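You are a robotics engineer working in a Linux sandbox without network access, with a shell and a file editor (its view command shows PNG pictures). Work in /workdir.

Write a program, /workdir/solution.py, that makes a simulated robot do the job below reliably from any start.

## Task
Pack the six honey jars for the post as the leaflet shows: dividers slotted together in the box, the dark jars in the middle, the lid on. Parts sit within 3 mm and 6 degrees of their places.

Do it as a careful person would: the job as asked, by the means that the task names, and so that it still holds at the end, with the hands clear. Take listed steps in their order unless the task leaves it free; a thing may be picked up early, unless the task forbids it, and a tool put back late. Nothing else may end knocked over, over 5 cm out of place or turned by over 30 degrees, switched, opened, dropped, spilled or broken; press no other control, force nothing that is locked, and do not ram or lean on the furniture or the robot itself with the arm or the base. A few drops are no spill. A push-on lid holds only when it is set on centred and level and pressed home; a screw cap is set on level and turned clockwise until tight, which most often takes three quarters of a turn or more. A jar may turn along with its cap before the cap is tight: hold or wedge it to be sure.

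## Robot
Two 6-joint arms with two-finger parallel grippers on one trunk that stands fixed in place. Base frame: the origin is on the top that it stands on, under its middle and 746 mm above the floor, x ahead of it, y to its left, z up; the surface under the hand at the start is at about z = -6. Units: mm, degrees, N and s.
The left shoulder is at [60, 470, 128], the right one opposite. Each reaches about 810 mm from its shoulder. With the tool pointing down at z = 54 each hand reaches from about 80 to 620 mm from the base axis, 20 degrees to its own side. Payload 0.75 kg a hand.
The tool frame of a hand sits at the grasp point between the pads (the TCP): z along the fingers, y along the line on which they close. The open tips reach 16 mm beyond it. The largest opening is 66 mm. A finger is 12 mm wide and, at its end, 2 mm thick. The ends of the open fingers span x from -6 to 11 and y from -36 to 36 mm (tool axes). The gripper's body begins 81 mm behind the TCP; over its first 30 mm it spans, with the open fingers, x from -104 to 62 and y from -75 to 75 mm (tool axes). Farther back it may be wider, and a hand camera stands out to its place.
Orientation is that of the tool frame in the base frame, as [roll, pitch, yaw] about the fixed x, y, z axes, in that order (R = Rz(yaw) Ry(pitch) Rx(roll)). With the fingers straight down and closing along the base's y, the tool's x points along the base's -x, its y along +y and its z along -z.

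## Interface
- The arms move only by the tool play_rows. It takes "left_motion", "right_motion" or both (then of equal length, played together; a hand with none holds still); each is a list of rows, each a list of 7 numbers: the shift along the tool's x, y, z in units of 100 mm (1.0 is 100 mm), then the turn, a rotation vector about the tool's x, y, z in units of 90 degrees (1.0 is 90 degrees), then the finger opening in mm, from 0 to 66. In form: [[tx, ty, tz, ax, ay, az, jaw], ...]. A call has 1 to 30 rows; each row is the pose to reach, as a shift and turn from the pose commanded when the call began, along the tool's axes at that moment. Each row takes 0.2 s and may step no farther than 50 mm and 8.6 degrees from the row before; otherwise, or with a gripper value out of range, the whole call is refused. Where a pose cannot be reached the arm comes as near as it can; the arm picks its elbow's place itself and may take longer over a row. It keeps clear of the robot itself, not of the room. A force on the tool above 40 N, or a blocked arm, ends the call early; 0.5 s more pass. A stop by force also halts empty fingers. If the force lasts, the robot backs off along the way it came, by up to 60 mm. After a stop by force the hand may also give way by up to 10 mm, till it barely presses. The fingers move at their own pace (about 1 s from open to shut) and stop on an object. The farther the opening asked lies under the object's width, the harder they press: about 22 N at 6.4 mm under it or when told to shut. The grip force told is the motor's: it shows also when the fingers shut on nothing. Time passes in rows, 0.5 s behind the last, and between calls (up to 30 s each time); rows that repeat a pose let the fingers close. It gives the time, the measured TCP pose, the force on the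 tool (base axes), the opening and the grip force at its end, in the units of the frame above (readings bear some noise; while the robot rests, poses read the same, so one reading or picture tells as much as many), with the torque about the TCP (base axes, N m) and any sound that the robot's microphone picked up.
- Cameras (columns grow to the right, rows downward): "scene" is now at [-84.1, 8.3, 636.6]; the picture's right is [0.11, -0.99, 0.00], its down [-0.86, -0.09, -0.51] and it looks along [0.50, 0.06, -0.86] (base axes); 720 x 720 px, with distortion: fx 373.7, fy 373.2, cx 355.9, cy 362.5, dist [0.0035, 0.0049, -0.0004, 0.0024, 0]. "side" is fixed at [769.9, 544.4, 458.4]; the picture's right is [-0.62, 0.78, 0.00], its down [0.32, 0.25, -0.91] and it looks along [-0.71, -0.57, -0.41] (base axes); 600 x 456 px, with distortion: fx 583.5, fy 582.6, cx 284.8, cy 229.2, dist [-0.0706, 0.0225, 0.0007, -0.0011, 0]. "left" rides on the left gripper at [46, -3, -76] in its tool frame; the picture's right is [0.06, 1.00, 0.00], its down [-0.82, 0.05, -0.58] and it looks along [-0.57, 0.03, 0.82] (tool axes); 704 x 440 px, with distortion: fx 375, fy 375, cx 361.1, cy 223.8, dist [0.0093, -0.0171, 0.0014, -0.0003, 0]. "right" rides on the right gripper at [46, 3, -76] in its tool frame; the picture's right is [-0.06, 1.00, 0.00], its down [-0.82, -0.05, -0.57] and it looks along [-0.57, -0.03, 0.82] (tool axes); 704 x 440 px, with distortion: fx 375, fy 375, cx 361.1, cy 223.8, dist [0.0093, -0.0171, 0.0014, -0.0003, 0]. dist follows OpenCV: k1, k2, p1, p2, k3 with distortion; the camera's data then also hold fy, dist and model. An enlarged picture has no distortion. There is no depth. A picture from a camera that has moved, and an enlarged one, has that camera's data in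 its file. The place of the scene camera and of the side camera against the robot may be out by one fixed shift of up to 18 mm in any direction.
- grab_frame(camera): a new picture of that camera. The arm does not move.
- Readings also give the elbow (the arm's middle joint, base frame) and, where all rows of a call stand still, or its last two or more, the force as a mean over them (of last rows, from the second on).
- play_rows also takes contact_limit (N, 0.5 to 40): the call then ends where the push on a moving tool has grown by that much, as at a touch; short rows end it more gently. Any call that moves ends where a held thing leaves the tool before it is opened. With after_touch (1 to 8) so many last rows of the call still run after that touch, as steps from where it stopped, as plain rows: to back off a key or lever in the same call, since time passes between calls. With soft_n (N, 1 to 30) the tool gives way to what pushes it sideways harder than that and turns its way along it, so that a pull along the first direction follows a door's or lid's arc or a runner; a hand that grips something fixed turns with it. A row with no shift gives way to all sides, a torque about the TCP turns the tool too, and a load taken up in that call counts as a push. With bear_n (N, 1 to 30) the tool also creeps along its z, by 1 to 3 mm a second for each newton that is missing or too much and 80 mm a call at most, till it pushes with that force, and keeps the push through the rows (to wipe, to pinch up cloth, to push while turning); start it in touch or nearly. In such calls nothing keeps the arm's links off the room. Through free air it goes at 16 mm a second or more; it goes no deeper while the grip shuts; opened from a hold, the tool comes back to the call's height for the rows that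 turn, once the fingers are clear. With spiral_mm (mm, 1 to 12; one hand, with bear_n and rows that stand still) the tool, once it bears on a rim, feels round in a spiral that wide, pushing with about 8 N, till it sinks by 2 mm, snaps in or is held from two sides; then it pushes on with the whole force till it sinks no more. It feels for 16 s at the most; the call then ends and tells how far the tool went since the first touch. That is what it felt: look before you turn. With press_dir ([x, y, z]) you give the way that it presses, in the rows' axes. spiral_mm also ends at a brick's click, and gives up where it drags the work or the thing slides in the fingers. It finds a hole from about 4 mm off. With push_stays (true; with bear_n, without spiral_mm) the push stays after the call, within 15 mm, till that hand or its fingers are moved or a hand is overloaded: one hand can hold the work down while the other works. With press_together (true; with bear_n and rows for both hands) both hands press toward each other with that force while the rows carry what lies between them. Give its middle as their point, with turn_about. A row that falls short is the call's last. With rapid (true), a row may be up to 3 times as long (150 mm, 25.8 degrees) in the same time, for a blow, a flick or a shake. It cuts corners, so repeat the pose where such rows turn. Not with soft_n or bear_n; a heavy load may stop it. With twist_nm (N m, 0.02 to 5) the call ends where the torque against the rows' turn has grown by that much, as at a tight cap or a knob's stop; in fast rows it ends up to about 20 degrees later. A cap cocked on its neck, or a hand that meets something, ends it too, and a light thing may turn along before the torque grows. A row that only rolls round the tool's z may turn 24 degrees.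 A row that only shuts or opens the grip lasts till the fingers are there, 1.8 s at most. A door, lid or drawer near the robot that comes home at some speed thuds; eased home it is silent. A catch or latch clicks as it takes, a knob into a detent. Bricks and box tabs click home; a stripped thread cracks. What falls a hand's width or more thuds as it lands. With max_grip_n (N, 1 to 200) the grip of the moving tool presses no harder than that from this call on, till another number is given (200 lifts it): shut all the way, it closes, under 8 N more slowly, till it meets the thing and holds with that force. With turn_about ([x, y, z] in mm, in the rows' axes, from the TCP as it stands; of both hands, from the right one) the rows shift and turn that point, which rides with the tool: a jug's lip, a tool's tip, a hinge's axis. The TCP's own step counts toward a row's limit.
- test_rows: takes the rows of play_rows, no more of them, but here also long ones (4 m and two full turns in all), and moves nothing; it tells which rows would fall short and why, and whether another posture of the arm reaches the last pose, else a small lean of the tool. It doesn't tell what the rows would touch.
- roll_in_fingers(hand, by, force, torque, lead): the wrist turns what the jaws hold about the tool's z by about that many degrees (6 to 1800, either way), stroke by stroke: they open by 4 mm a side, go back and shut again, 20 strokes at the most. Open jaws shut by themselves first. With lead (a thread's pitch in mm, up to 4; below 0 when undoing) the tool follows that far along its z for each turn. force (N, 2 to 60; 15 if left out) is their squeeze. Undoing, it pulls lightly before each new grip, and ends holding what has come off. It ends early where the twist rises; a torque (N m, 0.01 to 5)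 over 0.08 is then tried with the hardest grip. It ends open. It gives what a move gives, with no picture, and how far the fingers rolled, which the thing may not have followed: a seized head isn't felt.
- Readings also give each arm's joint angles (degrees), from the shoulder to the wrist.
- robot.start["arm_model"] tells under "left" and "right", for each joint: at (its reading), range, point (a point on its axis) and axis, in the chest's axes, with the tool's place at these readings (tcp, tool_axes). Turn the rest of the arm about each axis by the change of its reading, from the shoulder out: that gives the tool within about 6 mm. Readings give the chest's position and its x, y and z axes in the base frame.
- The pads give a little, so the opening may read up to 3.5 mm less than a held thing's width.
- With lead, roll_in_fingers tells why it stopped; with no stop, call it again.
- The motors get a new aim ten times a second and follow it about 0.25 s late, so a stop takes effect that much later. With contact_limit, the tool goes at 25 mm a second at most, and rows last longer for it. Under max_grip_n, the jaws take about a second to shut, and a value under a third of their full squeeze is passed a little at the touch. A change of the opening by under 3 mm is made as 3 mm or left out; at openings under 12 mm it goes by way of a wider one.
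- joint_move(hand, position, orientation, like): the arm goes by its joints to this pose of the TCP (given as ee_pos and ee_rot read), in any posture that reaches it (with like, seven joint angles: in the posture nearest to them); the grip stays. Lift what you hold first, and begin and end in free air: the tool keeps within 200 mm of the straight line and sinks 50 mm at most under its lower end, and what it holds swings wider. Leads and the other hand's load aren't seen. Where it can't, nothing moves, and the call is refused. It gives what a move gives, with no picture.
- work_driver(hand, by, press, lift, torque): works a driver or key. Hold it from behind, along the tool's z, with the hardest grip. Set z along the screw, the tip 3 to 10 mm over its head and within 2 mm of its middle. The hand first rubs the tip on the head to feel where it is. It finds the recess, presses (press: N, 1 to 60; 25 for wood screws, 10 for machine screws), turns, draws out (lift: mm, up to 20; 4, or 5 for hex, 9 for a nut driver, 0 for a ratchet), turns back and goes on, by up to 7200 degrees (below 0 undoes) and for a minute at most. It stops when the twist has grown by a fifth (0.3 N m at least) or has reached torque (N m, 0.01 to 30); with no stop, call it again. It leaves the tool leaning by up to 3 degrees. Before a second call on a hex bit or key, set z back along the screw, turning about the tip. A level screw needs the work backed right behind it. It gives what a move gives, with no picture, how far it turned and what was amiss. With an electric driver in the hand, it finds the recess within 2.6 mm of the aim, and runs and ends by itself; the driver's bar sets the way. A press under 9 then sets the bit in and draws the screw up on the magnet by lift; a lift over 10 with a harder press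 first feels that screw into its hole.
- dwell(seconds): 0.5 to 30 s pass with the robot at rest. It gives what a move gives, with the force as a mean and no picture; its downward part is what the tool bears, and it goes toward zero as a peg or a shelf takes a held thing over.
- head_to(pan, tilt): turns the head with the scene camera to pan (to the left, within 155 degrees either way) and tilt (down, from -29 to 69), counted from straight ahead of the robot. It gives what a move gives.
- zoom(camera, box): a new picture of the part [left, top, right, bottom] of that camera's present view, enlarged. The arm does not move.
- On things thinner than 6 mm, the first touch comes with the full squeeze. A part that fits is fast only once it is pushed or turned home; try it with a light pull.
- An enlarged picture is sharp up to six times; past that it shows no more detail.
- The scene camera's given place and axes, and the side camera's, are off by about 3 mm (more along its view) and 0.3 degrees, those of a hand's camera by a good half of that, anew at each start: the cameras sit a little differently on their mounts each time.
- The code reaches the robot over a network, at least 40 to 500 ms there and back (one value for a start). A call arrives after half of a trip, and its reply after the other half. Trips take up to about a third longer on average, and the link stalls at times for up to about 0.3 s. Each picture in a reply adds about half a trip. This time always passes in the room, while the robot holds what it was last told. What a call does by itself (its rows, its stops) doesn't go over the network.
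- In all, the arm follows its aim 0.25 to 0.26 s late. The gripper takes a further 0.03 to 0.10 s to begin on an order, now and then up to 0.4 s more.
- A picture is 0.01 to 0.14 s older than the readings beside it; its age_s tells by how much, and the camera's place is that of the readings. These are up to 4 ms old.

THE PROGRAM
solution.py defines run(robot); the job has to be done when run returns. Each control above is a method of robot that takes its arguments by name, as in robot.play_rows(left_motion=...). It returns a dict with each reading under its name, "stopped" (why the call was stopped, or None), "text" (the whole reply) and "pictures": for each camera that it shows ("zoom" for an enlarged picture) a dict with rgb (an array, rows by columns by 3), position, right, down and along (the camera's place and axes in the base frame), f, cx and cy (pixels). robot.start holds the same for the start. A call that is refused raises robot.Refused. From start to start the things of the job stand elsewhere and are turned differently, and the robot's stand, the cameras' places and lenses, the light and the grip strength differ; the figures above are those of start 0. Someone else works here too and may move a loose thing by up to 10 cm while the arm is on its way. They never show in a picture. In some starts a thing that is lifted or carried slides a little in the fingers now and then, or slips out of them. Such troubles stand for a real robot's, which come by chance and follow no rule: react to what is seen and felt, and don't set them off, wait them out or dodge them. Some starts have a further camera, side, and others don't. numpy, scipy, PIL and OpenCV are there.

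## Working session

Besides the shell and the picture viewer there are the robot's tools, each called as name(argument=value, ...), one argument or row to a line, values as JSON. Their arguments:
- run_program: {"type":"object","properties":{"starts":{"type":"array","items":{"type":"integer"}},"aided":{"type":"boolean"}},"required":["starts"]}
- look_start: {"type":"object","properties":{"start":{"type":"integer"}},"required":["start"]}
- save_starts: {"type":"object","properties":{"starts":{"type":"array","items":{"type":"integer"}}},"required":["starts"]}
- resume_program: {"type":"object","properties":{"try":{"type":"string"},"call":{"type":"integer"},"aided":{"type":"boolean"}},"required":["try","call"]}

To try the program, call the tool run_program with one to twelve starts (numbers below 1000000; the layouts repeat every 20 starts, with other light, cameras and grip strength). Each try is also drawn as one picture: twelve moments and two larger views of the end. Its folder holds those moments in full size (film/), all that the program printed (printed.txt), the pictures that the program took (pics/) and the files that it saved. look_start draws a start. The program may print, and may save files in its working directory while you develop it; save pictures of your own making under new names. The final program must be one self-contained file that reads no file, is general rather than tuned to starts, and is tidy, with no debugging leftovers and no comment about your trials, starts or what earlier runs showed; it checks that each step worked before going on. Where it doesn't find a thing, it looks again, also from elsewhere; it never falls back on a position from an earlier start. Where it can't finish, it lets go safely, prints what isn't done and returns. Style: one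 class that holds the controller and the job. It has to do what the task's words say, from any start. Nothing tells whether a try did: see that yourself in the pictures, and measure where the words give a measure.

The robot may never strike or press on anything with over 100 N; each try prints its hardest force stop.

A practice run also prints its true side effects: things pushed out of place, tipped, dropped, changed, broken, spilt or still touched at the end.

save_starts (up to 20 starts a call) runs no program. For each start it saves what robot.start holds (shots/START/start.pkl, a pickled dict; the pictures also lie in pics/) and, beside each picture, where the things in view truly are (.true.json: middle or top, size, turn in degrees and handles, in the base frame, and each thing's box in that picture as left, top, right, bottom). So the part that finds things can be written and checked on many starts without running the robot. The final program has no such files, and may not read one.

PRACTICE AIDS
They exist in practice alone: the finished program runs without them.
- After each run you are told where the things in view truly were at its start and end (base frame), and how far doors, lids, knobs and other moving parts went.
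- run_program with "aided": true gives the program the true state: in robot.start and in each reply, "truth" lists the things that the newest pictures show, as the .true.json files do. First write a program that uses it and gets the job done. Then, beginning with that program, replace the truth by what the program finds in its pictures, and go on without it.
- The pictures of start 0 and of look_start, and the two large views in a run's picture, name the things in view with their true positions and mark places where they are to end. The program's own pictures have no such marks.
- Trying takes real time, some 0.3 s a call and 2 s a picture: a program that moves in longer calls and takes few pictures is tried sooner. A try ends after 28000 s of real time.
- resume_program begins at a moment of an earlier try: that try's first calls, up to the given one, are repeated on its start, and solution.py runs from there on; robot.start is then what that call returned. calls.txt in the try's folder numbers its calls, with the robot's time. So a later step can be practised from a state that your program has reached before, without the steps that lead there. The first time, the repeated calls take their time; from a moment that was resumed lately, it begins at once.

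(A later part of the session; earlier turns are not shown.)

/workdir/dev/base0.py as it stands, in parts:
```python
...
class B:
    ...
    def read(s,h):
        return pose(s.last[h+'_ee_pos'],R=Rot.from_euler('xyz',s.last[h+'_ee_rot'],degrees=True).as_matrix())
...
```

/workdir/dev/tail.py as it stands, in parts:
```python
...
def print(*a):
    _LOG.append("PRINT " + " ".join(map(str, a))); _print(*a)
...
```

```bash
cd /workdir && cp solution.py dev/old/final19.py && cat > dev/ev5.py <<'E'
import numpy as np
D={
300:((167,66,94),[(167,66,-86),(165,93,4),(169,41,4),(167,66,-86)],[(146,11),(196,17),(138,115),(190,119)],[(191,69),(142,63)]),
301:((264,-30,144),[(265,-29,-36),(243,-14,-126),(286,-44,-125),(264,-30,-36)],[(322,-39),(291,-81),(207,-20),(238,22)],[(280,-10),(249,-52)]),
302:((233,-7,-169),[(232,-6,11),(258,-1,-79),(207,-11,-78),(233,-8,11)],[(178,7),(288,-22),(280,29),(188,-43)],[(237,-33),(229,20)]),
303:((167,13,-72),[(167,13,-72),(158,39,18),(175,-11,18),(166,13,-72)],[(158,-44),(205,-28),(126,55),(176,72)],[(142,4),(190,21)]),
304:((233,53,-96),[(234,52,-96),(236,79,-6),(231,27,-5),(233,52,-96)],[(254,-2),(203,4),(265,102),(213,108)],[(207,54),(258,50)]),
305:((212,14,113),[(212,14,-67),(202,38,23),(222,-10,24),(212,14,-67)],[(210,-42),(216,72),(257,-23),(168,52)],[(235,24),(188,1)]),
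306:((170,40,-85),[(170,40,-86),(169,66,5),(172,15,5),(170,40,-85)],[(149,-14),(199,-9),(140,91),(192,93)],[(146,38),(195,43)]),
307:((298,-57,89),[(298,-57,88),(299,-31,-1),(297,-83,178),(299,-57,-92)],[(325,-5),(323,-110),(273,-4),(272,-108)],[(272,-55),(324,-56)]),
308:((132,-7,92),[(132,-7,-88),(132,19,2),(133,-32,2),(133,-8,-88)],[(109,-60),(161,-58),(156,45),(105,43)],[(106,-8),(157,-5)]),
309:((132,13,95),[(132,13,-85),(130,39,5),(135,-12,5),(132,12,-85)],[(161,-35),(109,-40),(101,63),(153,65)],[(156,17),(106,11)]),
310:((239,18,-157),[(239,19,-157),(262,29,-67),(214,9,-67),(238,18,-157)],[(181,22),(201,-26),(298,17),(277,65)],[(228,43),(247,-6)]),
311:((253,62,-88),[(253,62,-88),(251,88,2),(253,37,3),(253,61,-88)],[(282,12),(229,9),(225,112),(278,115)],[(278,63),(228,60)]),
}
L=[];K=[]
for s,(b,parts,light,dark) in D.items():
    a=np.radians(b[2]);R=np.array([[np.cos(a),np.sin(a)],[-np.sin(a),np.cos(a)]])
    loc=lambda p:np.abs((np.array(p)[:,:2]-b[:2])@R.T)
    e=np.linalg.norm(loc(parts)-[[0,0],[26,0],[26,0],[0,0]],axis=1)
    t=np.abs((np.array(parts)[:,2]-b[2]-[0,90,90,0]+90)%180-90)
    j=np.r_[np.linalg.norm(loc(light)-[52,26],axis=1),np.linalg.norm(loc(dark)-[0,26],axis=1)]
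    L+=list(loc(light));K+=list(loc(dark))
    print(s,'cards/lid',e.round(1),'turn',t.max(),'jars',j.round(1))
print(np.mean(L,0),np.std(L,0),np.mean(K,0))
E
python3 dev/ev5.py
```

```text
300 cards/lid [0.  1.1 1.  0. ] turn 0 jars [1.9 1.2 1.2 1.  2.3 1.5]
301 cards/lid [1.4 0.7 1.6 0. ] turn 1 jars [0.8 0.6 0.6 0.9 1.3 1. ]
302 cards/lid [1.4 1.2 1.1 1. ] turn 1 jars [1.9 1.2 1.1 1.2 1.1 1.8]
303 cards/lid [0.  1.6 0.7 1. ] turn 0 jars [0.6 2.8 0.6 1.5 1.  1.7]
304 cards/lid [1.4 0.3 0.7 1. ] turn 1 jars [0.8 1.3 0.7 0.7 1.7 0.9]
305 cards/lid [0.  0.2 0.2 0. ] turn 1 jars [2.6 0.4 1.  0.4 0.9 2.8]
306 cards/lid [0.  1.3 0.9 0. ] turn 1 jars [0.4 1.5 1.5 1.2 1.9 1.2]
307 cards/lid [0.  0.5 0.5 1. ] turn 1 jars [0.5 0.6 0.6 1.1 1.5 1.5]
308 cards/lid [0.  0.9 1.  1.4] turn 0 jars [1.2 1.2 0.9 1.3 0.1 1.5]
309 cards/lid [0.  0.3 1.2 1. ] turn 0 jars [2.1 1.9 0.7 2.1 2.6 0.3]
310 cards/lid [1.  1.3 1.6 1. ] turn 0 jars [0.4 0.4 2.8 2.8 1.4 2.2]
311 cards/lid [0.  1.1 1.3 1. ] turn 1 jars [1.6 0.2 1.1 0.8 1.  1.5]
[51.83368576 25.8612044 ] [0.87203179 0.99917702] [ 0.99855383 25.60888514]
```

View /workdir/runs/038_start306/film.png

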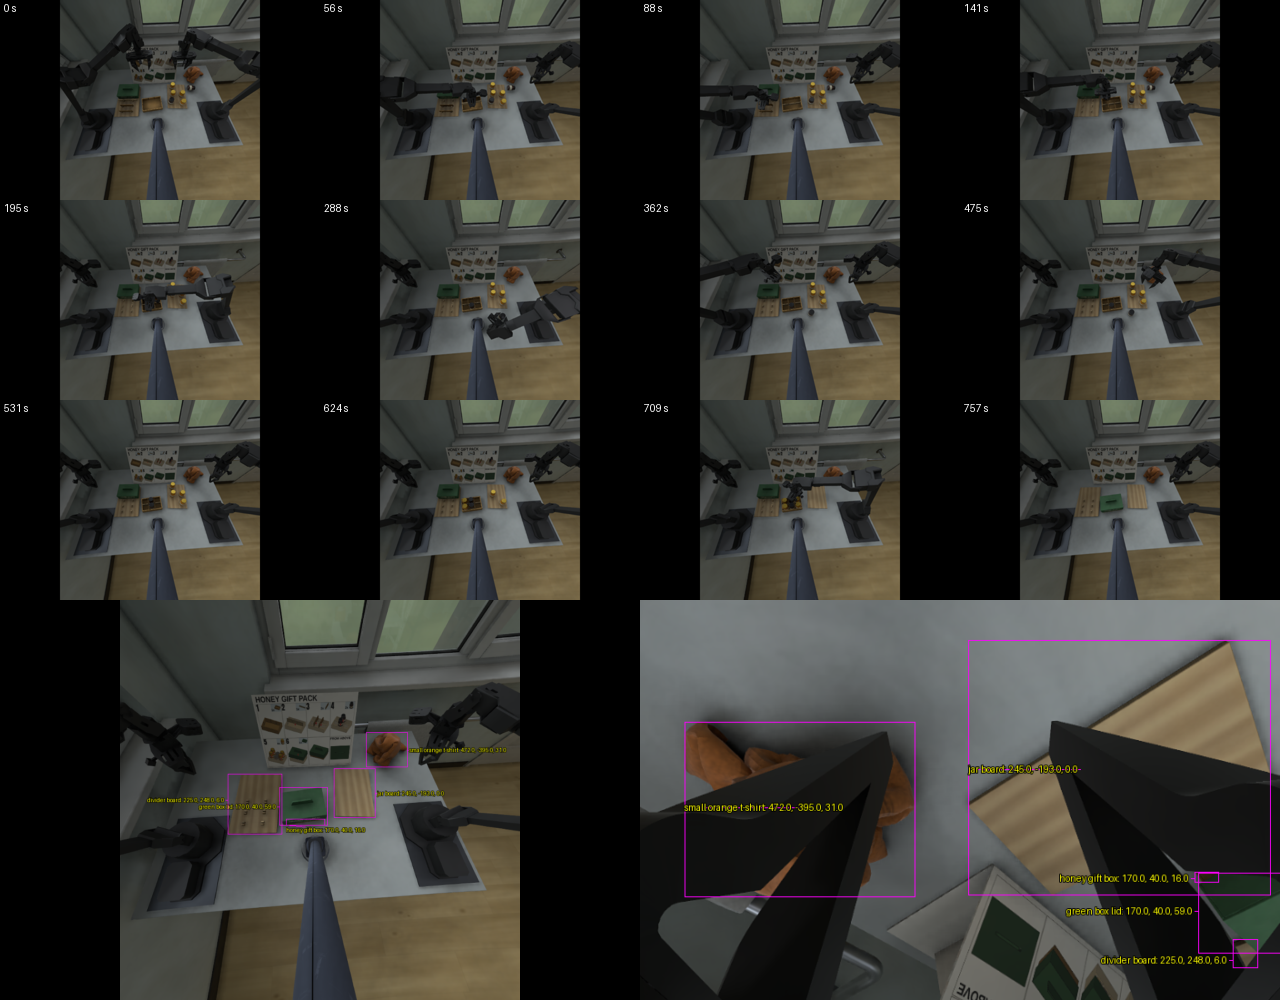

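```bash
cd /workdir && for r in 011 012 014 015 016 017 023 024 031 032 035 038; do n=0; k=0; l=""; for d in runs/${r}_*; do n=$((n+1)); c=$(grep -c "left the tool" $d/printed.txt); if [ $c -gt 0 ]; then k=$((k+1)); l="$l ${d##*start}($(grep -o "row [0-9]* (." $d/printed.txt | sed 's/row //;s/ (//' | tr '\n' ','))"; fi; done; echo "$r $k/$n $l"; done; diff <(sed -n '/def pick/,/def height_over/p' runs/024_start248/solution.py) <(sed -n '/def reach/,/def height_over/p' solution.py)
```

```text
011 2/10  12(4r,) 3(7r,)
012 2/12  14(10l,) 23(6l,)
014 0/4 
015 0/6 
016 0/5 
017 1/12  111(6r,6r,)
023 2/12  111(6l,) 117(6r,)
024 2/12  261(5r,11r,) 298(6r,)
031 2/8  69(4r,) 76(6r,)
032 1/6  71(4r,)
035 4/12  65(6r,) 74(5r,4r,7r,) 79(7r,5r,) 89(7r,8r,)
038 6/12  302(6r,) 303(5r,) 305(5r,4r,) 306(6r,) 310(6r,) 311(6r,)
1,4c1,3
<     def pick(self, hand, name, grip, opening, place):
<         """Takes a loose part; from then on it goes by the name of its place."""
<         above = backed(self.pose[name] @ grip, 55)
<         self.move(hand, raised(above, max(0, self.level + 125 - above[2, 3])), above, jaw=max(opening, 36))
---
>     def reach(self, hand, name, grip, opening):
>         """Brings the open fingers to a loose part."""
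>         self.move(hand, *self.approach(self.pose[name] @ grip), jaw=max(opening, 36))
11c10,13
<             raise RuntimeError(f"the fingers do not get round the {place}")
---
>             raise RuntimeError(f"the fingers do not get to the {TITLES[kind_of(name)]}")
> 
>     def grasp(self, hand, name, place):
>         """Shuts the fingers on a loose part; from then on it goes by the name of its place."""
```

run_program(
  starts=[312,313,314,315,316,317,318,319,48213,170526,555007,903391],
)

```text
start 312: the program ran to its end; ended at 451 s after 394 calls; force stops 0; side effects: none; picture: runs/039_start312/film.png
truly, at the start (base frame, mm): honey gift box middle [221.0, 30.0, 17.0], turned 21.0 degrees; long card divider middle [268.0, 260.0, 23.0], turned -89.0 degrees; short card divider middle [168.0, 258.0, 23.0], turned -89.0 degrees; short card divider middle [218.0, 259.0, 23.0], turned -89.0 degrees; green box lid middle [356.0, 261.0, 43.0], turned -89.0 degrees; light honey jar middle [269.0, -167.0, 38.0], turned 88.0 degrees; light honey jar middle [184.0, -247.0, 38.0], turned 88.0 degrees; light honey jar middle [351.0, -170.0, 38.0], turned 88.0 degrees; light honey jar middle [266.0, -249.0, 38.0], turned 88.0 degrees; dark honey jar middle [187.0, -151.0, 38.0], turned -31.0 degrees; dark honey jar middle [365.0, -273.0, 38.0], turned 101.0 degrees; jar board middle [268.0, -208.0, 1.0], turned -92.0 degrees; honey pack leaflet middle [534.0, 26.0, 130.0], turned -91.0 degrees; divider board middle [273.0, 260.0, 7.0], turned -89.0 degrees; small orange t-shirt middle [498.0, -401.0, 31.0], its own corners (two of the hem, then the upper outer ends) [[506.0, -357.0, -2.0], [525.0, -408.0, -1.0], [506.0, -517.0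, -2.0], [441.0, -360.0, -2.0]], the middle of its top edge [497.0, -431.0, 53.0], 18% lying open
truly, at the end (base frame, mm): honey gift box middle [221.0, 31.0, 17.0], turned 22.0 degrees; long card divider middle [221.0, 31.0, 19.0], turned 21.0 degrees; short card divider middle [245.0, 41.0, 19.0], turned -68.0 degrees; short card divider middle [197.0, 22.0, 19.0], turned -68.0 degrees; green box lid middle [221.0, 30.0, 59.0], turned -158.0 degrees; light honey jar middle [183.0, -13.0, 34.0], turned 95.0 degrees; light honey jar middle [163.0, 37.0, 34.0], turned 110.0 degrees; light honey jar middle [279.0, 25.0, 34.0], turned 110.0 degrees; light honey jar middle [260.0, 74.0, 34.0], turned 109.0 degrees; dark honey jar middle [230.0, 8.0, 34.0], turned -25.0 degrees; dark honey jar middle [211.0, 54.0, 34.0], turned 137.0 degrees; divider board middle [272.0, 260.0, 7.0], turned -89.0 degrees; jar board middle [267.0, -208.0, 1.0], turned -92.0 degrees; small orange t-shirt middle [498.0, -401.0, 31.0], its own corners (two of the hem, then the upper outer ends) [[506.0, -357.0, -2.0], [525.0, -408.0, -1.0], [506.0, -517.0, -2.0], [441.0, -360.0, -2.0]], the middle of its top edge [497.0, -431.0, 53.0], 18% lying open
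The jars are packed and the lid is on.

start 313: the program ran to its end; ended at 502 s after 416 calls; force stops 0; side effects: none; picture: runs/039_start313/film.png
truly, at the start (base frame, mm): honey gift box middle [216.0, -11.0, 18.0], turned -128.0 degrees; long card divider middle [252.0, 281.0, 24.0], turned -82.0 degrees; short card divider middle [153.0, 267.0, 24.0], turned -82.0 degrees; short card divider middle [202.0, 274.0, 24.0], turned -82.0 degrees; green box lid middle [339.0, 293.0, 45.0], turned -82.0 degrees; light honey jar middle [262.0, -184.0, 39.0], turned 84.0 degrees; light honey jar middle [172.0, -258.0, 39.0], turned 84.0 degrees; light honey jar middle [343.0, -193.0, 39.0], turned 84.0 degrees; light honey jar middle [254.0, -266.0, 39.0], turned 84.0 degrees; dark honey jar middle [180.0, -176.0, 39.0], turned 84.0 degrees; dark honey jar middle [335.0, -274.0, 39.0], turned 84.0 degrees; honey pack leaflet middle [525.0, 19.0, 131.0], turned -94.0 degrees; jar board middle [258.0, -225.0, 2.0], turned -96.0 degrees; divider board middle [257.0, 282.0, 8.0], turned -82.0 degrees; small orange t-shirt middle [468.0, -411.0, 33.0], its own corners (two of the hem, then the upper outer ends) [[458.0, -454.0, -1.0], [442.0, -403.0, 0.0], [466.0, -295.0, -1.0], [523.0, -454.0, -1.0]], the middle of its top edge [470.0, -381.0, 54.0], 18% lying open
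truly, at the end (base frame, mm): honey gift box middle [217.0, -7.0, 18.0], turned -127.0 degrees; long card divider middle [216.0, -7.0, 20.0], turned -127.0 degrees; short card divider middle [232.0, 14.0, 20.0], turned -37.0 degrees; short card divider middle [201.0, -28.0, 20.0], turned -37.0 degrees; green box lid middle [216.0, -7.0, 61.0], turned -127.0 degrees; light honey jar middle [165.0, -33.0, 35.0], turned 112.0 degrees; light honey jar middle [206.0, -65.0, 35.0], turned 107.0 degrees; light honey jar middle [228.0, 51.0, 35.0], turned 107.0 degrees; light honey jar middle [268.0, 19.0, 35.0], turned 118.0 degrees; dark honey jar middle [238.0, -24.0, 35.0], turned 94.0 degrees; dark honey jar middle [197.0, 7.0, 35.0], turned 123.0 degrees; divider board middle [257.0, 282.0, 8.0], turned -82.0 degrees; jar board middle [258.0, -225.0, 2.0], turned -96.0 degrees; small orange t-shirt middle [468.0, -411.0, 33.0], its own corners (two of the hem, then the upper outer ends) [[458.0, -454.0, -1.0], [442.0, -403.0, 0.0], [466.0, -295.0, -1.0], [523.0, -454.0, -1.0]], the middle of its top edge [470.0, -381.0, 54.0], 18% lying open
The jars are packed and the lid is on.

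start 314: the program ran to its end; ended at 527 s after 420 calls; force stops 0; side effects: none; picture: runs/039_start314/film.png
truly, at the start (base frame, mm): honey gift box middle [280.0, 52.0, 12.0], turned 157.0 degrees; long card divider middle [314.0, 286.0, 18.0], turned -89.0 degrees; short card divider middle [214.0, 285.0, 18.0], turned -89.0 degrees; short card divider middle [264.0, 286.0, 18.0], turned -89.0 degrees; green box lid middle [402.0, 288.0, 39.0], turned -89.0 degrees; light honey jar middle [343.0, -151.0, 33.0], turned 87.0 degrees; light honey jar middle [257.0, -229.0, 33.0], turned 87.0 degrees; light honey jar middle [425.0, -155.0, 33.0], turned 87.0 degrees; light honey jar middle [338.0, -233.0, 33.0], turned 87.0 degrees; dark honey jar middle [260.0, -114.0, 33.0], turned 144.0 degrees; dark honey jar middle [452.0, -254.0, 33.0], turned -42.0 degrees; jar board middle [341.0, -192.0, -4.0], turned -93.0 degrees; divider board middle [319.0, 287.0, 2.0], turned -89.0 degrees; honey pack leaflet middle [603.0, 177.0, 125.0], turned -89.0 degrees; small orange t-shirt middle [593.0, -377.0, 27.0], its own corners (two of the hem, then the upper outer ends) [[587.0, -421.0, -6.0], [566.0, -372.0, -6.0], [579.0, -262.0, -7.0], [652.0, -415.0, -7.0]], the middle of its top edge [592.0, -348.0, 48.0], 18% lying open
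truly, at the end (base frame, mm): honey gift box middle [279.0, 56.0, 12.0], turned 157.0 degrees; long card divider middle [279.0, 55.0, 14.0], turned -23.0 degrees; short card divider middle [255.0, 66.0, 14.0], turned -113.0 degrees; short card divider middle [303.0, 45.0, 14.0], turned -113.0 degrees; green box lid middle [278.0, 55.0, 55.0], turned -23.0 degrees; light honey jar middle [241.0, 100.0, 29.0], turned 49.0 degrees; light honey jar middle [338.0, 60.0, 29.0], turned 80.0 degrees; light honey jar middle [317.0, 11.0, 29.0], turned 140.0 degrees; light honey jar middle [220.0, 52.0, 29.0], turned 148.0 degrees; dark honey jar middle [289.0, 80.0, 29.0], turned 105.0 degrees; dark honey jar middle [269.0, 30.0, 29.0], turned -5.0 degrees; divider board middle [318.0, 287.0, 2.0], turned -89.0 degrees; jar board middle [340.0, -192.0, -4.0], turned -93.0 degrees; small orange t-shirt middle [593.0, -377.0, 27.0], its own corners (two of the hem, then the upper outer ends) [[587.0, -421.0, -6.0], [566.0, -372.0, -6.0], [579.0, -262.0, -7.0], [652.0, -415.0, -7.0]], the middle of its top edge [592.0, -348.0, 48.0], 18% lying open; honey pack leaflet middle [603.0, 177.0, 125.0], turned -89.0 degrees
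The jars are packed and the lid is on.

start 315: the program ran to its end; ended at 494 s after 387 calls; force stops 0; side effects: none; picture: runs/039_start315/film.png
truly, at the start (base frame, mm): honey gift box middle [133.0, -39.0, 15.0], turned 85.0 degrees; long card divider middle [147.0, 184.0, 21.0], turned -84.0 degrees; short card divider middle [47.0, 174.0, 21.0], turned -84.0 degrees; short card divider middle [97.0, 179.0, 21.0], turned -84.0 degrees; green box lid middle [234.0, 192.0, 42.0], turned -84.0 degrees; light honey jar middle [179.0, -190.0, 36.0], turned 93.0 degrees; light honey jar middle [100.0, -276.0, 36.0], turned 93.0 degrees; light honey jar middle [260.0, -187.0, 36.0], turned 93.0 degrees; light honey jar middle [182.0, -272.0, 36.0], turned 93.0 degrees; dark honey jar middle [97.0, -194.0, 36.0], turned 93.0 degrees; dark honey jar middle [271.0, -308.0, 36.0], turned 34.0 degrees; honey pack leaflet middle [441.0, -28.0, 128.0], turned -86.0 degrees; divider board middle [152.0, 184.0, 5.0], turned -84.0 degrees; small orange t-shirt middle [432.0, -435.0, 27.0], its own corners (two of the hem, then the upper outer ends) [[510.0, -427.0, -4.0], [439.0, -438.0, -4.0], [378.0, -339.0, -4.0], [490.0, -509.0, -4.0]], the middle of its top edge [347.0, -416.0, 0.0], 20% lying open; jar board middle [180.0, -231.0, -1.0], turned -87.0 degrees
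truly, at the end (base frame, mm): honey gift box middle [133.0, -37.0, 15.0], turned 85.0 degrees; long card divider middle [133.0, -37.0, 17.0], turned -95.0 degrees; short card divider middle [136.0, -11.0, 17.0], turned -5.0 degrees; short card divider middle [131.0, -63.0, 17.0], turned -5.0 degrees; green box lid middle [133.0, -38.0, 57.0], turned -95.0 degrees; light honey jar middle [164.0, 12.0, 32.0], turned 73.0 degrees; light honey jar middle [154.0, -91.0, 32.0], turned 57.0 degrees; light honey jar middle [102.0, -87.0, 32.0], turned 117.0 degrees; light honey jar middle [112.0, 17.0, 32.0], turned 73.0 degrees; dark honey jar middle [158.0, -38.0, 32.0], turned 56.0 degrees; dark honey jar middle [106.0, -34.0, 32.0], turned 29.0 degrees; small orange t-shirt middle [432.0, -435.0, 27.0], its own corners (two of the hem, then the upper outer ends) [[510.0, -427.0, -4.0], [439.0, -438.0, -4.0], [378.0, -339.0, -4.0], [490.0, -509.0, -4.0]], the middle of its top edge [347.0, -416.0, 0.0], 20% lying open; jar board middle [180.0, -231.0, -1.0], turned -87.0 degrees; divider board middle [152.0, 184.0, 5.0], turned -84.0 degrees; honey pack leaflet middle [441.0, -28.0, 128.0], turned -86.0 degrees
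The jars are packed and the lid is on.

start 316: the program ran to its end; ended at 541 s after 381 calls; force stops 0; side effects: none; picture: runs/039_start316/film.png
truly, at the start (base frame, mm): honey gift box middle [147.0, -28.0, 20.0], turned -104.0 degrees; long card divider middle [193.0, 234.0, 26.0], turned -89.0 degrees; short card divider middle [93.0, 231.0, 26.0], turned -89.0 degrees; short card divider middle [143.0, 232.0, 26.0], turned -89.0 degrees; green box lid middle [281.0, 236.0, 46.0], turned -89.0 degrees; light honey jar middle [215.0, -199.0, 41.0], turned 89.0 degrees; light honey jar middle [132.0, -280.0, 41.0], turned 89.0 degrees; light honey jar middle [297.0, -200.0, 41.0], turned 89.0 degrees; light honey jar middle [214.0, -281.0, 41.0], turned 89.0 degrees; dark honey jar middle [133.0, -198.0, 41.0], turned 89.0 degrees; dark honey jar middle [304.0, -313.0, 41.0], turned -7.0 degrees; honey pack leaflet middle [473.0, -22.0, 132.0], turned -93.0 degrees; jar board middle [214.0, -240.0, 4.0], turned -91.0 degrees; divider board middle [198.0, 234.0, 10.0], turned -89.0 degrees; small orange t-shirt middle [435.0, -446.0, 34.0], its own corners (two of the hem, then the upper outer ends) [[427.0, -489.0, 1.0], [408.0, -439.0, 1.0], [428.0, -330.0, 1.0], [491.0, -487.0, 1.0]], the middle of its top edge [436.0, -416.0, 56.0], 18% lying open
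truly, at the end (base frame, mm): honey gift box middle [148.0, -29.0, 20.0], turned -104.0 degrees; long card divider middle [148.0, -29.0, 22.0], turned -104.0 degrees; short card divider middle [154.0, -4.0, 22.0], turned -13.0 degrees; short card divider middle [142.0, -54.0, 22.0], turned -14.0 degrees; green box lid middle [147.0, -29.0, 62.0], turned -104.0 degrees; light honey jar middle [161.0, -86.0, 37.0], turned 139.0 degrees; light honey jar middle [111.0, -73.0, 37.0], turned 76.0 degrees; light honey jar middle [133.0, 27.0, 37.0], turned 121.0 degrees; light honey jar middle [185.0, 16.0, 37.0], turned 150.0 degrees; dark honey jar middle [175.0, -35.0, 37.0], turned 121.0 degrees; dark honey jar middle [123.0, -24.0, 37.0], turned 10.0 degrees; jar board middle [215.0, -240.0, 4.0], turned -91.0 degrees; divider board middle [198.0, 234.0, 10.0], turned -89.0 degrees; small orange t-shirt middle [435.0, -446.0, 34.0], its own corners (two of the hem, then the upper outer ends) [[427.0, -489.0, 1.0], [408.0, -439.0, 1.0], [428.0, -330.0, 1.0], [491.0, -487.0, 1.0]], the middle of its top edge [436.0, -416.0, 56.0], 18% lying open
The jars are packed and the lid is on.

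start 317: the program ran to its end; ended at 529 s after 420 calls; force stops 0; side effects: none; picture: runs/039_start317/film.png
truly, at the start (base frame, mm): honey gift box middle [217.0, 14.0, 12.0], turned -89.0 degrees; long card divider middle [269.0, 255.0, 18.0], turned -103.0 degrees; short card divider middle [172.0, 278.0, 18.0], turned -103.0 degrees; short card divider middle [220.0, 266.0, 18.0], turned -103.0 degrees; green box lid middle [355.0, 235.0, 38.0], turned -103.0 degrees; light honey jar middle [271.0, -161.0, 33.0], turned 82.0 degrees; light honey jar middle [178.0, -230.0, 33.0], turned 82.0 degrees; light honey jar middle [353.0, -172.0, 33.0], turned 82.0 degrees; light honey jar middle [260.0, -242.0, 33.0], turned 82.0 degrees; dark honey jar middle [200.0, -128.0, 33.0], turned -61.0 degrees; dark honey jar middle [341.0, -254.0, 33.0], turned 82.0 degrees; jar board middle [266.0, -201.0, -4.0], turned -98.0 degrees; honey pack leaflet middle [542.0, -14.0, 125.0], turned -94.0 degrees; divider board middle [274.0, 254.0, 2.0], turned -103.0 degrees; small orange t-shirt middle [485.0, -413.0, 24.0], its own corners (two of the hem, then the upper outer ends) [[564.0, -413.0, -7.0], [492.0, -417.0, -7.0], [442.0, -312.0, -7.0], [535.0, -493.0, -7.0]], the middle of its top edge [403.0, -385.0, -3.0], 20% lying open
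truly, at the end (base frame, mm): honey gift box middle [218.0, 16.0, 12.0], turned -89.0 degrees; long card divider middle [218.0, 16.0, 14.0], turned -90.0 degrees; short card divider middle [217.0, 42.0, 14.0], turned 0.0 degrees; short card divider middle [218.0, -10.0, 14.0], turned 1.0 degrees; green box lid middle [218.0, 15.0, 54.0], turned -89.0 degrees; light honey jar middle [244.0, -36.0, 29.0], turned 66.0 degrees; light honey jar middle [192.0, -37.0, 29.0], turned 94.0 degrees; light honey jar middle [191.0, 68.0, 29.0], turned 111.0 degrees; light honey jar middle [243.0, 67.0, 29.0], turned 84.0 degrees; dark honey jar middle [242.0, 16.0, 29.0], turned -78.0 degrees; dark honey jar middle [191.0, 15.0, 29.0], turned 128.0 degrees; divider board middle [273.0, 254.0, 2.0], turned -103.0 degrees; jar board middle [266.0, -201.0, -4.0], turned -98.0 degrees; small orange t-shirt middle [485.0, -413.0, 24.0], its own corners (two of the hem, then the upper outer ends) [[564.0, -413.0, -7.0], [492.0, -417.0, -7.0], [442.0, -312.0, -7.0], [535.0, -493.0, -7.0]], the middle of its top edge [403.0, -385.0, -3.0], 20% lying open
Setback: stopped in row 5 (right hand): the held thing left the tool; the commanded pose is now the measured one
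The jars are packed and the lid is on.

start 318: the program ran to its end; ended at 513 s after 438 calls; force stops 0; side effects: none; picture: runs/039_start318/film.png
truly, at the start (base frame, mm): honey gift box middle [197.0, 27.0, 18.0], turned 77.0 degrees; long card divider middle [239.0, 254.0, 24.0], turned -91.0 degrees; short card divider middle [139.0, 257.0, 24.0], turned -91.0 degrees; short card divider middle [189.0, 256.0, 24.0], turned -91.0 degrees; green box lid middle [327.0, 252.0, 45.0], turned -91.0 degrees; light honey jar middle [240.0, -145.0, 39.0], turned 81.0 degrees; light honey jar middle [146.0, -213.0, 39.0], turned 81.0 degrees; light honey jar middle [321.0, -158.0, 39.0], turned 81.0 degrees; light honey jar middle [227.0, -226.0, 39.0], turned 81.0 degrees; dark honey jar middle [173.0, -117.0, 39.0], turned -145.0 degrees; dark honey jar middle [300.0, -268.0, 39.0], turned 68.0 degrees; honey pack leaflet middle [503.0, 13.0, 131.0], turned -91.0 degrees; jar board middle [234.0, -186.0, 2.0], turned -99.0 degrees; divider board middle [244.0, 254.0, 8.0], turned -91.0 degrees; small orange t-shirt middle [464.0, -393.0, 33.0], its own corners (two of the hem, then the upper outer ends) [[472.0, -350.0, -1.0], [490.0, -400.0, 0.0], [471.0, -509.0, -1.0], [407.0, -352.0, -1.0]], the middle of its top edge [463.0, -423.0, 54.0], 18% lying open
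truly, at the end (base frame, mm): honey gift box middle [197.0, 28.0, 18.0], turned 77.0 degrees; long card divider middle [197.0, 29.0, 20.0], turned -103.0 degrees; short card divider middle [202.0, 55.0, 20.0], turned -13.0 degrees; short card divider middle [192.0, 3.0, 20.0], turned -13.0 degrees; green box lid middle [198.0, 27.0, 61.0], turned -103.0 degrees; light honey jar middle [211.0, -28.0, 35.0], turned 128.0 degrees; light honey jar middle [161.0, -16.0, 35.0], turned 83.0 degrees; light honey jar middle [184.0, 84.0, 35.0], turned 114.0 degrees; light honey jar middle [234.0, 73.0, 35.0], turned 114.0 degrees; dark honey jar middle [222.0, 21.0, 35.0], turned -99.0 degrees; dark honey jar middle [173.0, 33.0, 35.0], turned 100.0 degrees; divider board middle [245.0, 254.0, 8.0], turned -91.0 degrees; small orange t-shirt middle [464.0, -393.0, 33.0], its own corners (two of the hem, then the upper outer ends) [[472.0, -350.0, -1.0], [490.0, -400.0, 0.0], [471.0, -509.0, -1.0], [407.0, -352.0, -1.0]], the middle of its top edge [463.0, -423.0, 54.0], 18% lying open; jar board middle [234.0, -186.0, 2.0], turned -99.0 degrees
Setback: stopped in row 5 (right hand): the held thing left the tool; the commanded pose is now the measured one
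Setback: stopped in row 7 (right hand): the held thing left the tool; the commanded pose is now the measured one
The jars are packed and the lid is on.

start 319: the program ran to its end; ended at 529 s after 398 calls; force stops 0; side effects: none; picture: runs/039_start319/film.png
truly, at the start (base frame, mm): honey gift box middle [268.0, -16.0, 20.0], turned -91.0 degrees; long card divider middle [296.0, 245.0, 26.0], turned -98.0 degrees; short card divider middle [197.0, 259.0, 26.0], turned -98.0 degrees; short card divider middle [246.0, 252.0, 26.0], turned -98.0 degrees; green box lid middle [383.0, 233.0, 46.0], turned -98.0 degrees; light honey jar middle [316.0, -183.0, 41.0], turned 81.0 degrees; light honey jar middle [223.0, -252.0, 41.0], turned 81.0 degrees; light honey jar middle [397.0, -195.0, 41.0], turned 81.0 degrees; light honey jar middle [304.0, -264.0, 41.0], turned 81.0 degrees; dark honey jar middle [235.0, -171.0, 41.0], turned 81.0 degrees; dark honey jar middle [385.0, -277.0, 41.0], turned 81.0 degrees; divider board middle [301.0, 245.0, 10.0], turned -98.0 degrees; jar board middle [310.0, -224.0, 4.0], turned -99.0 degrees; honey pack leaflet middle [571.0, 25.0, 132.0], turned -91.0 degrees; small orange t-shirt middle [540.0, -396.0, 34.0], its own corners (two of the hem, then the upper outer ends) [[548.0, -353.0, 1.0], [567.0, -403.0, 1.0], [548.0, -512.0, 1.0], [483.0, -356.0, 1.0]], the middle of its top edge [540.0, -426.0, 56.0], 18% lying open
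truly, at the end (base frame, mm): honey gift box middle [267.0, -15.0, 20.0], turned -91.0 degrees; long card divider middle [266.0, -15.0, 22.0], turned -91.0 degrees; short card divider middle [267.0, 12.0, 22.0], turned -1.0 degrees; short card divider middle [266.0, -41.0, 22.0], turned -1.0 degrees; green box lid middle [267.0, -16.0, 62.0], turned -91.0 degrees; light honey jar middle [241.0, -66.0, 37.0], turned 97.0 degrees; light honey jar middle [293.0, 37.0, 37.0], turned 106.0 degrees; light honey jar middle [292.0, -67.0, 37.0], turned 80.0 degrees; light honey jar middle [242.0, 38.0, 37.0], turned 110.0 degrees; dark honey jar middle [294.0, -14.0, 37.0], turned 65.0 degrees; dark honey jar middle [241.0, -15.0, 37.0], turned 127.0 degrees; divider board middle [299.0, 246.0, 10.0], turned -98.0 degrees; jar board middle [310.0, -224.0, 4.0], turned -99.0 degrees; small orange t-shirt middle [540.0, -396.0, 34.0], its own corners (two of the hem, then the upper outer ends) [[548.0, -353.0, 1.0], [567.0, -403.0, 1.0], [548.0, -512.0, 1.0], [483.0, -356.0, 1.0]], the middle of its top edge [540.0, -426.0, 56.0], 18% lying open
The jars are packed and the lid is on.

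start 48213: the program ran to its end; ended at 559 s after 380 calls; force stops 0; side effects: none; picture: runs/039_start48213/film.png
truly, at the start (base frame, mm): honey gift box middle [216.0, -11.0, 11.0], turned -128.0 degrees; long card divider middle [252.0, 281.0, 17.0], turned -82.0 degrees; short card divider middle [153.0, 267.0, 17.0], turned -82.0 degrees; short card divider middle [202.0, 274.0, 17.0], turned -82.0 degrees; green box lid middle [339.0, 293.0, 37.0], turned -82.0 degrees; light honey jar middle [262.0, -184.0, 32.0], turned 84.0 degrees; light honey jar middle [172.0, -258.0, 32.0], turned 84.0 degrees; light honey jar middle [343.0, -193.0, 32.0], turned 84.0 degrees; light honey jar middle [254.0, -266.0, 32.0], turned 84.0 degrees; dark honey jar middle [180.0, -176.0, 32.0], turned 84.0 degrees; dark honey jar middle [335.0, -274.0, 32.0], turned 84.0 degrees; honey pack leaflet middle [525.0, 19.0, 123.0], turned -94.0 degrees; jar board middle [258.0, -225.0, -5.0], turned -96.0 degrees; divider board middle [257.0, 282.0, 1.0], turned -82.0 degrees; small orange t-shirt middle [468.0, -411.0, 25.0], its own corners (two of the hem, then the upper outer ends) [[458.0, -454.0, -8.0], [442.0, -403.0, -7.0], [466.0, -295.0, -8.0], [523.0, -454.0, -8.0]], the middle of its top edge [470.0, -381.0, 47.0], 18% lying open
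truly, at the end (base frame, mm): honey gift box middle [217.0, -8.0, 11.0], turned -127.0 degrees; long card divider middle [217.0, -8.0, 13.0], turned -127.0 degrees; short card divider middle [233.0, 14.0, 13.0], turned -37.0 degrees; short card divider middle [201.0, -28.0, 13.0], turned -37.0 degrees; green box lid middle [218.0, -9.0, 53.0], turned -127.0 degrees; light honey jar middle [270.0, 18.0, 28.0], turned 107.0 degrees; light honey jar middle [206.0, -65.0, 28.0], turned 109.0 degrees; light honey jar middle [228.0, 49.0, 28.0], turned 105.0 degrees; light honey jar middle [165.0, -35.0, 28.0], turned 123.0 degrees; dark honey jar middle [237.0, -25.0, 28.0], turned 92.0 degrees; dark honey jar middle [197.0, 7.0, 28.0], turned 123.0 degrees; divider board middle [256.0, 282.0, 1.0], turned -82.0 degrees; jar board middle [258.0, -225.0, -5.0], turned -96.0 degrees; small orange t-shirt middle [468.0, -411.0, 25.0], its own corners (two of the hem, then the upper outer ends) [[458.0, -454.0, -8.0], [442.0, -403.0, -7.0], [466.0, -295.0, -8.0], [523.0, -454.0, -8.0]], the middle of its top edge [470.0, -381.0, 47.0], 18% lying open
The jars are packed and the lid is on.

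start 170526: the program ran to its end; ended at 567 s after 414 calls; force stops 0; side effects: none; picture: runs/039_start170526/film.png
truly, at the start (base frame, mm): honey gift box middle [171.0, 37.0, 14.0], turned -85.0 degrees; long card divider middle [221.0, 248.0, 20.0], turned -93.0 degrees; short card divider middle [121.0, 252.0, 20.0], turned -93.0 degrees; short card divider middle [171.0, 250.0, 20.0], turned -93.0 degrees; green box lid middle [309.0, 243.0, 41.0], turned -93.0 degrees; light honey jar middle [250.0, -152.0, 35.0], turned 84.0 degrees; light honey jar middle [160.0, -225.0, 35.0], turned 84.0 degrees; light honey jar middle [331.0, -160.0, 35.0], turned 84.0 degrees; light honey jar middle [241.0, -233.0, 35.0], turned 84.0 degrees; dark honey jar middle [180.0, -130.0, 35.0], turned -78.0 degrees; dark honey jar middle [309.0, -338.0, 17.0], turned -5.0 degrees; honey pack leaflet middle [500.0, 1.0, 127.0], turned -91.0 degrees; jar board middle [245.0, -193.0, -2.0], turned -96.0 degrees; divider board middle [226.0, 247.0, 4.0], turned -93.0 degrees; small orange t-shirt middle [472.0, -395.0, 29.0], its own corners (two of the hem, then the upper outer ends) [[480.0, -352.0, -5.0], [499.0, -402.0, -4.0], [481.0, -511.0, -5.0], [415.0, -355.0, -5.0]], the middle of its top edge [472.0, -425.0, 50.0], 18% lying open
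truly, at the end (base frame, mm): honey gift box middle [170.0, 41.0, 14.0], turned -85.0 degrees; long card divider middle [170.0, 40.0, 16.0], turned -85.0 degrees; short card divider middle [167.0, 67.0, 16.0], turned 5.0 degrees; short card divider middle [172.0, 15.0, 16.0], turned 5.0 degrees; green box lid middle [170.0, 41.0, 56.0], turned -85.0 degrees; light honey jar middle [199.0, -9.0, 31.0], turned 74.0 degrees; light honey jar middle [149.0, -12.0, 31.0], turned 104.0 degrees; light honey jar middle [140.0, 89.0, 31.0], turned 120.0 degrees; light honey jar middle [190.0, 95.0, 31.0], turned 89.0 degrees; dark honey jar middle [145.0, 40.0, 31.0], turned -73.0 degrees; dark honey jar middle [195.0, 42.0, 31.0], turned -35.0 degrees; divider board middle [225.0, 248.0, 4.0], turned -93.0 degrees; small orange t-shirt middle [472.0, -395.0, 29.0], its own corners (two of the hem, then the upper outer ends) [[480.0, -352.0, -5.0], [499.0, -402.0, -4.0], [481.0, -511.0, -5.0], [415.0, -355.0, -5.0]], the middle of its top edge [472.0, -425.0, 50.0], 18% lying open; jar board middle [245.0, -192.0, -2.0], turned -96.0 degrees
The jars are packed and the lid is on.

start 555007: the program ran to its end; ended at 585 s after 387 calls; force stops 0; side effects: none; picture: runs/039_start555007/film.png
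truly, at the start (base frame, mm): honey gift box middle [298.0, -58.0, 11.0], turned 88.0 degrees; long card divider middle [297.0, 207.0, 17.0], turned -83.0 degrees; short card divider middle [197.0, 195.0, 17.0], turned -83.0 degrees; short card divider middle [247.0, 201.0, 17.0], turned -83.0 degrees; green box lid middle [384.0, 218.0, 38.0], turned -83.0 degrees; light honey jar middle [319.0, -218.0, 32.0], turned 92.0 degrees; light honey jar middle [239.0, -303.0, 32.0], turned 92.0 degrees; light honey jar middle [401.0, -215.0, 32.0], turned 92.0 degrees; light honey jar middle [321.0, -300.0, 32.0], turned 92.0 degrees; dark honey jar middle [237.0, -221.0, 32.0], turned 92.0 degrees; dark honey jar middle [413.0, -324.0, 32.0], turned -19.0 degrees; honey pack leaflet middle [571.0, -29.0, 124.0], turned -90.0 degrees; divider board middle [302.0, 208.0, 1.0], turned -83.0 degrees; jar board middle [320.0, -259.0, -5.0], turned -88.0 degrees
truly, at the end (base frame, mm): honey gift box middle [298.0, -56.0, 11.0], turned 89.0 degrees; long card divider middle [298.0, -56.0, 13.0], turned 89.0 degrees; short card divider middle [299.0, -30.0, 13.0], turned -1.0 degrees; short card divider middle [298.0, -82.0, 13.0], turned 179.0 degrees; green box lid middle [299.0, -57.0, 54.0], turned -91.0 degrees; light honey jar middle [326.0, -5.0, 28.0], turned 91.0 degrees; light honey jar middle [323.0, -109.0, 28.0], turned 90.0 degrees; light honey jar middle [271.0, -107.0, 28.0], turned 105.0 degrees; light honey jar middle [274.0, -3.0, 28.0], turned 134.0 degrees; dark honey jar middle [272.0, -55.0, 28.0], turned 90.0 degrees; dark honey jar middle [324.0, -56.0, 28.0], turned -7.0 degrees; jar board middle [320.0, -259.0, -5.0], turned -88.0 degrees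; divider board middle [301.0, 208.0, 1.0], turned -83.0 degrees; small orange t-shirt middle [538.0, -449.0, 23.0], its own corners (two of the hem, then the upper outer ends) [[617.0, -446.0, -7.0], [545.0, -453.0, -7.0], [490.0, -351.0, -8.0], [592.0, -527.0, -8.0]], the middle of its top edge [454.0, -426.0, -4.0], 20% lying open
The jars are packed and the lid is on.

start 903391: the program ran to its end; ended at 501 s after 404 calls; force stops 0; side effects: none; picture: runs/039_start903391/film.png
truly, at the start (base frame, mm): honey gift box middle [254.0, 59.0, 17.0], turned -88.0 degrees; long card divider middle [251.0, 287.0, 23.0], turned -77.0 degrees; short card divider middle [154.0, 265.0, 23.0], turned -77.0 degrees; short card divider middle [203.0, 276.0, 23.0], turned -77.0 degrees; green box lid middle [335.0, 322.0, 43.0], turned -81.0 degrees; light honey jar middle [293.0, -121.0, 38.0], turned 107.0 degrees; light honey jar middle [238.0, -223.0, 38.0], turned 107.0 degrees; light honey jar middle [371.0, -97.0, 38.0], turned 107.0 degrees; light honey jar middle [317.0, -199.0, 38.0], turned 107.0 degrees; dark honey jar middle [214.0, -145.0, 38.0], turned 107.0 degrees; dark honey jar middle [398.0, -195.0, 38.0], turned -50.0 degrees; jar board middle [305.0, -160.0, 1.0], turned -73.0 degrees; divider board middle [256.0, 288.0, 7.0], turned -77.0 degrees; honey pack leaflet middle [550.0, 70.0, 129.0], turned -87.0 degrees; small orange t-shirt middle [543.0, -338.0, 31.0], its own corners (two of the hem, then the upper outer ends) [[547.0, -294.0, -2.0], [570.0, -342.0, -2.0], [559.0, -453.0, -2.0], [483.0, -301.0, -2.0]], the middle of its top edge [544.0, -367.0, 53.0], 18% lying open
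truly, at the end (base frame, mm): honey gift box middle [253.0, 57.0, 17.0], turned -87.0 degrees; long card divider middle [253.0, 57.0, 19.0], turned -87.0 degrees; short card divider middle [252.0, 82.0, 19.0], turned 3.0 degrees; short card divider middle [254.0, 31.0, 19.0], turned 3.0 degrees; green box lid middle [253.0, 57.0, 59.0], turned -87.0 degrees; light honey jar middle [230.0, 4.0, 34.0], turned 110.0 degrees; light honey jar middle [281.0, 6.0, 34.0], turned 96.0 degrees; light honey jar middle [226.0, 106.0, 34.0], turned 171.0 degrees; light honey jar middle [276.0, 109.0, 34.0], turned 154.0 degrees; dark honey jar middle [278.0, 58.0, 34.0], turned 92.0 degrees; dark honey jar middle [227.0, 54.0, 34.0], turned -16.0 degrees; divider board middle [256.0, 288.0, 7.0], turned -77.0 degrees; jar board middle [305.0, -160.0, 1.0], turned -73.0 degrees; small orange t-shirt middle [543.0, -338.0, 31.0], its own corners (two of the hem, then the upper outer ends) [[547.0, -294.0, -2.0], [570.0, -342.0, -2.0], [559.0, -453.0, -2.0], [483.0, -301.0, -2.0]], the middle of its top edge [544.0, -367.0, 53.0], 18% lying open
The jars are packed and the lid is on.
```

```bash
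cd /workdir && python3 - <<'E'
s=open('dev/ev5.py').read()
new='''D={
312:((221,31,22),[(221,31,21),(245,41,-68),(197,22,-68),(221,30,-158)],[(183,-13),(163,37),(279,25),(260,74)],[(230,8),(211,54)]),
313:((217,-7,-127),[(216,-7,-127),(232,14,-37),(201,-28,-37),(216,-7,-127)],[(165,-33),(206,-65),(228,51),(268,19)],[(238,-24),(197,7)]),
314:((279,56,157),[(279,55,-23),(255,66,-113),(303,45,-113),(278,55,-23)],[(241,100),(338,60),(317,11),(220,52)],[(289,80),(269,30)]),
315:((133,-37,85),[(133,-37,-95),(136,-11,-5),(131,-63,-5),(133,-38,-95)],[(164,12),(154,-91),(102,-87),(112,17)],[(158,-38),(106,-34)]),
316:((148,-29,-104),[(148,-29,-104),(154,-4,-13),(142,-54,-14),(147,-29,-104)],[(161,-86),(111,-73),(133,27),(185,16)],[(175,-35),(123,-24)]),
317:((218,16,-89),[(218,16,-90),(217,42,0),(218,-10,1),(218,15,-89)],[(244,-36),(192,-37),(191,68),(243,67)],[(242,16),(191,15)]),
318:((197,28,77),[(197,29,-103),(202,55,-13),(192,3,-13),(198,27,-103)],[(211,-28),(161,-16),(184,84),(234,73)],[(222,21),(173,33)]),
319:((267,-15,-91),[(266,-15,-91),(267,12,-1),(266,-41,-1),(267,-16,-91)],[(241,-66),(293,37),(292,-67),(242,38)],[(294,-14),(241,-15)]),
48213:((217,-8,-127),[(217,-8,-127),(233,14,-37),(201,-28,-37),(218,-9,-127)],[(270,18),(206,-65),(228,49),(165,-35)],[(237,-25),(197,7)]),
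170526:((170,41,-85),[(170,40,-85),(167,67,5),(172,15,5),(170,41,-85)],[(199,-9),(149,-12),(140,89),(190,95)],[(145,40),(195,42)]),
555007:((298,-56,89),[(298,-56,89),(299,-30,-1),(298,-82,179),(299,-57,-91)],[(326,-5),(323,-109),(271,-107),(274,-3)],[(272,-55),(324,-56)]),
903391:((253,57,-87),[(253,57,-87),(252,82,3),(254,31,3),(253,57,-87)],[(230,4),(281,6),(226,106),(276,109)],[(278,58),(227,54)]),
}
'''
exec('import numpy as np\n'+new+s[s.index('L=[]'):])
E
cmp solution.py dev/old/final19.py && cmp solution.py runs/039_start312/solution.py && echo same file
```

```text
312 cards/lid [0.  0.3 0.7 1. ] turn 1 jars [0.6 1.4 1.4 0.8 1.3 1.1]
313 cards/lid [1.  0.7 0.4 1. ] turn 0 jars [0.1 0.9 0.9 1.1 1.4 1.8]
314 cards/lid [1.  0.2 0.8 1.4] turn 0 jars [0.4 1.  0.8 1.  0.2 2.1]
315 cards/lid [0.  0.7 0.3 1. ] turn 0 jars [0.8 0.4 0.7 0.4 1.6 1.3]
316 cards/lid [0.  0.4 0.4 1. ] turn 1 jars [0.4 0.8 2.5 1.2 1.8 1.3]
317 cards/lid [0.  0.5 0.5 1. ] turn 1 jars [1.  1.1 0.5 1.4 2.  1.1]
318 cards/lid [1.  1.9 0.9 1.4] turn 0 jars [0.6 1.3 0.8 0.2 1.2 1.6]
319 cards/lid [1.  1.1 0.5 1. ] turn 0 jars [1.1 1.  0.5 0.6 1.8 0.5]
48213 cards/lid [0.  1.3 0.8 1.4] turn 0 jars [0.9 0.5 0.5 1.1 1.6 1. ]
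170526 cards/lid [1.  0.7 0.3 0. ] turn 0 jars [1.5 1.1 1.6 1.4 1.6 1.6]
555007 cards/lid [0.  0.5 0.5 1.4] turn 0 jars [1.2 0.6 0.5 1.2 0.5 0.5]
903391 cards/lid [0.  1.  0.4 0. ] turn 0 jars [0.4 0.8 2.3 1.3 1.  1.6]
[51.93348743 25.86800194] [0.68638504 0.77507084] [ 0.79483511 25.79331965]
same file
```

View /workdir/runs/039_start318/film.png

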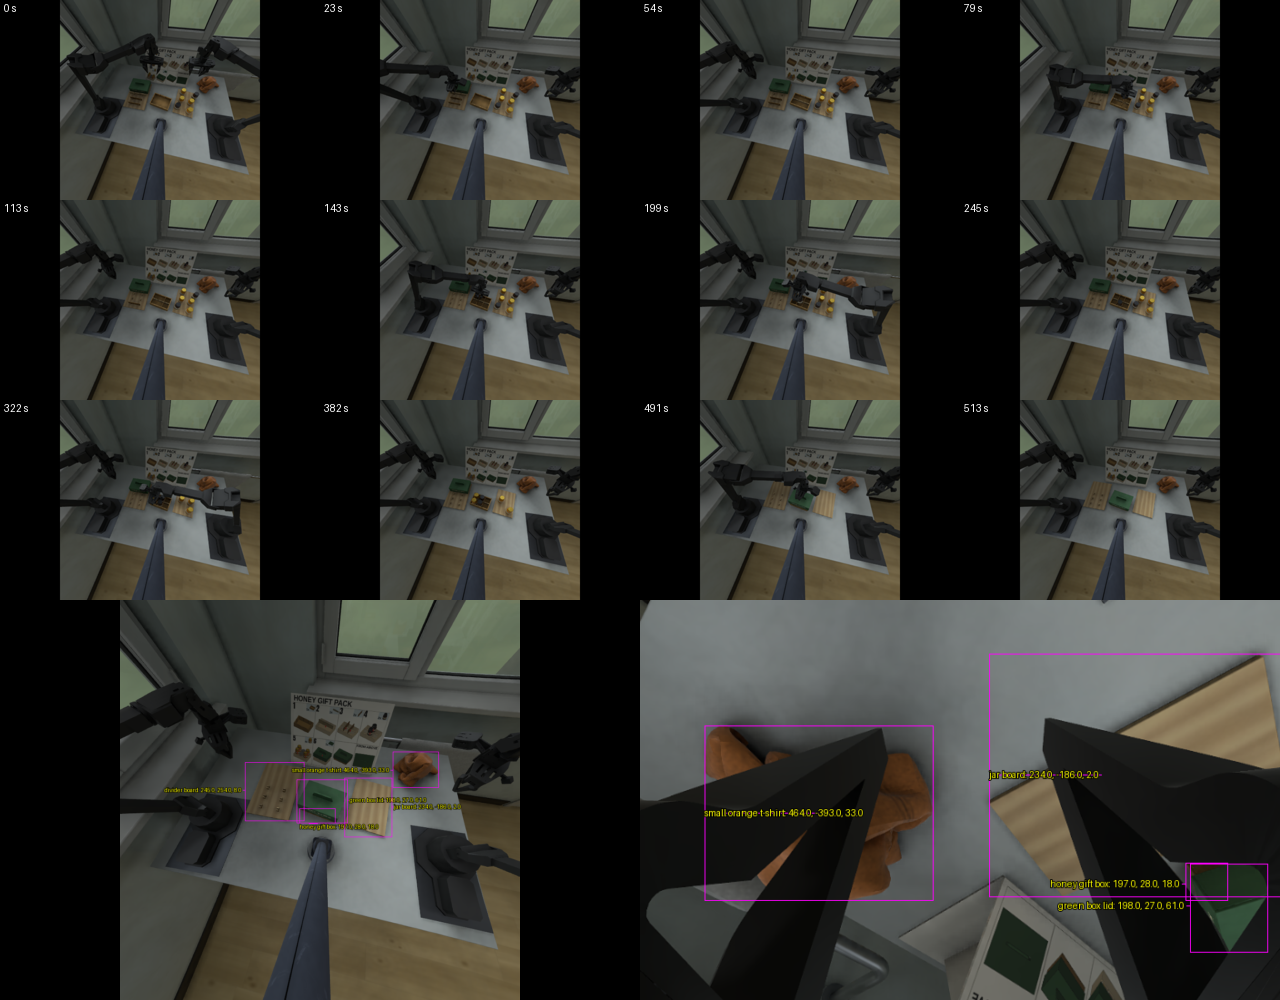

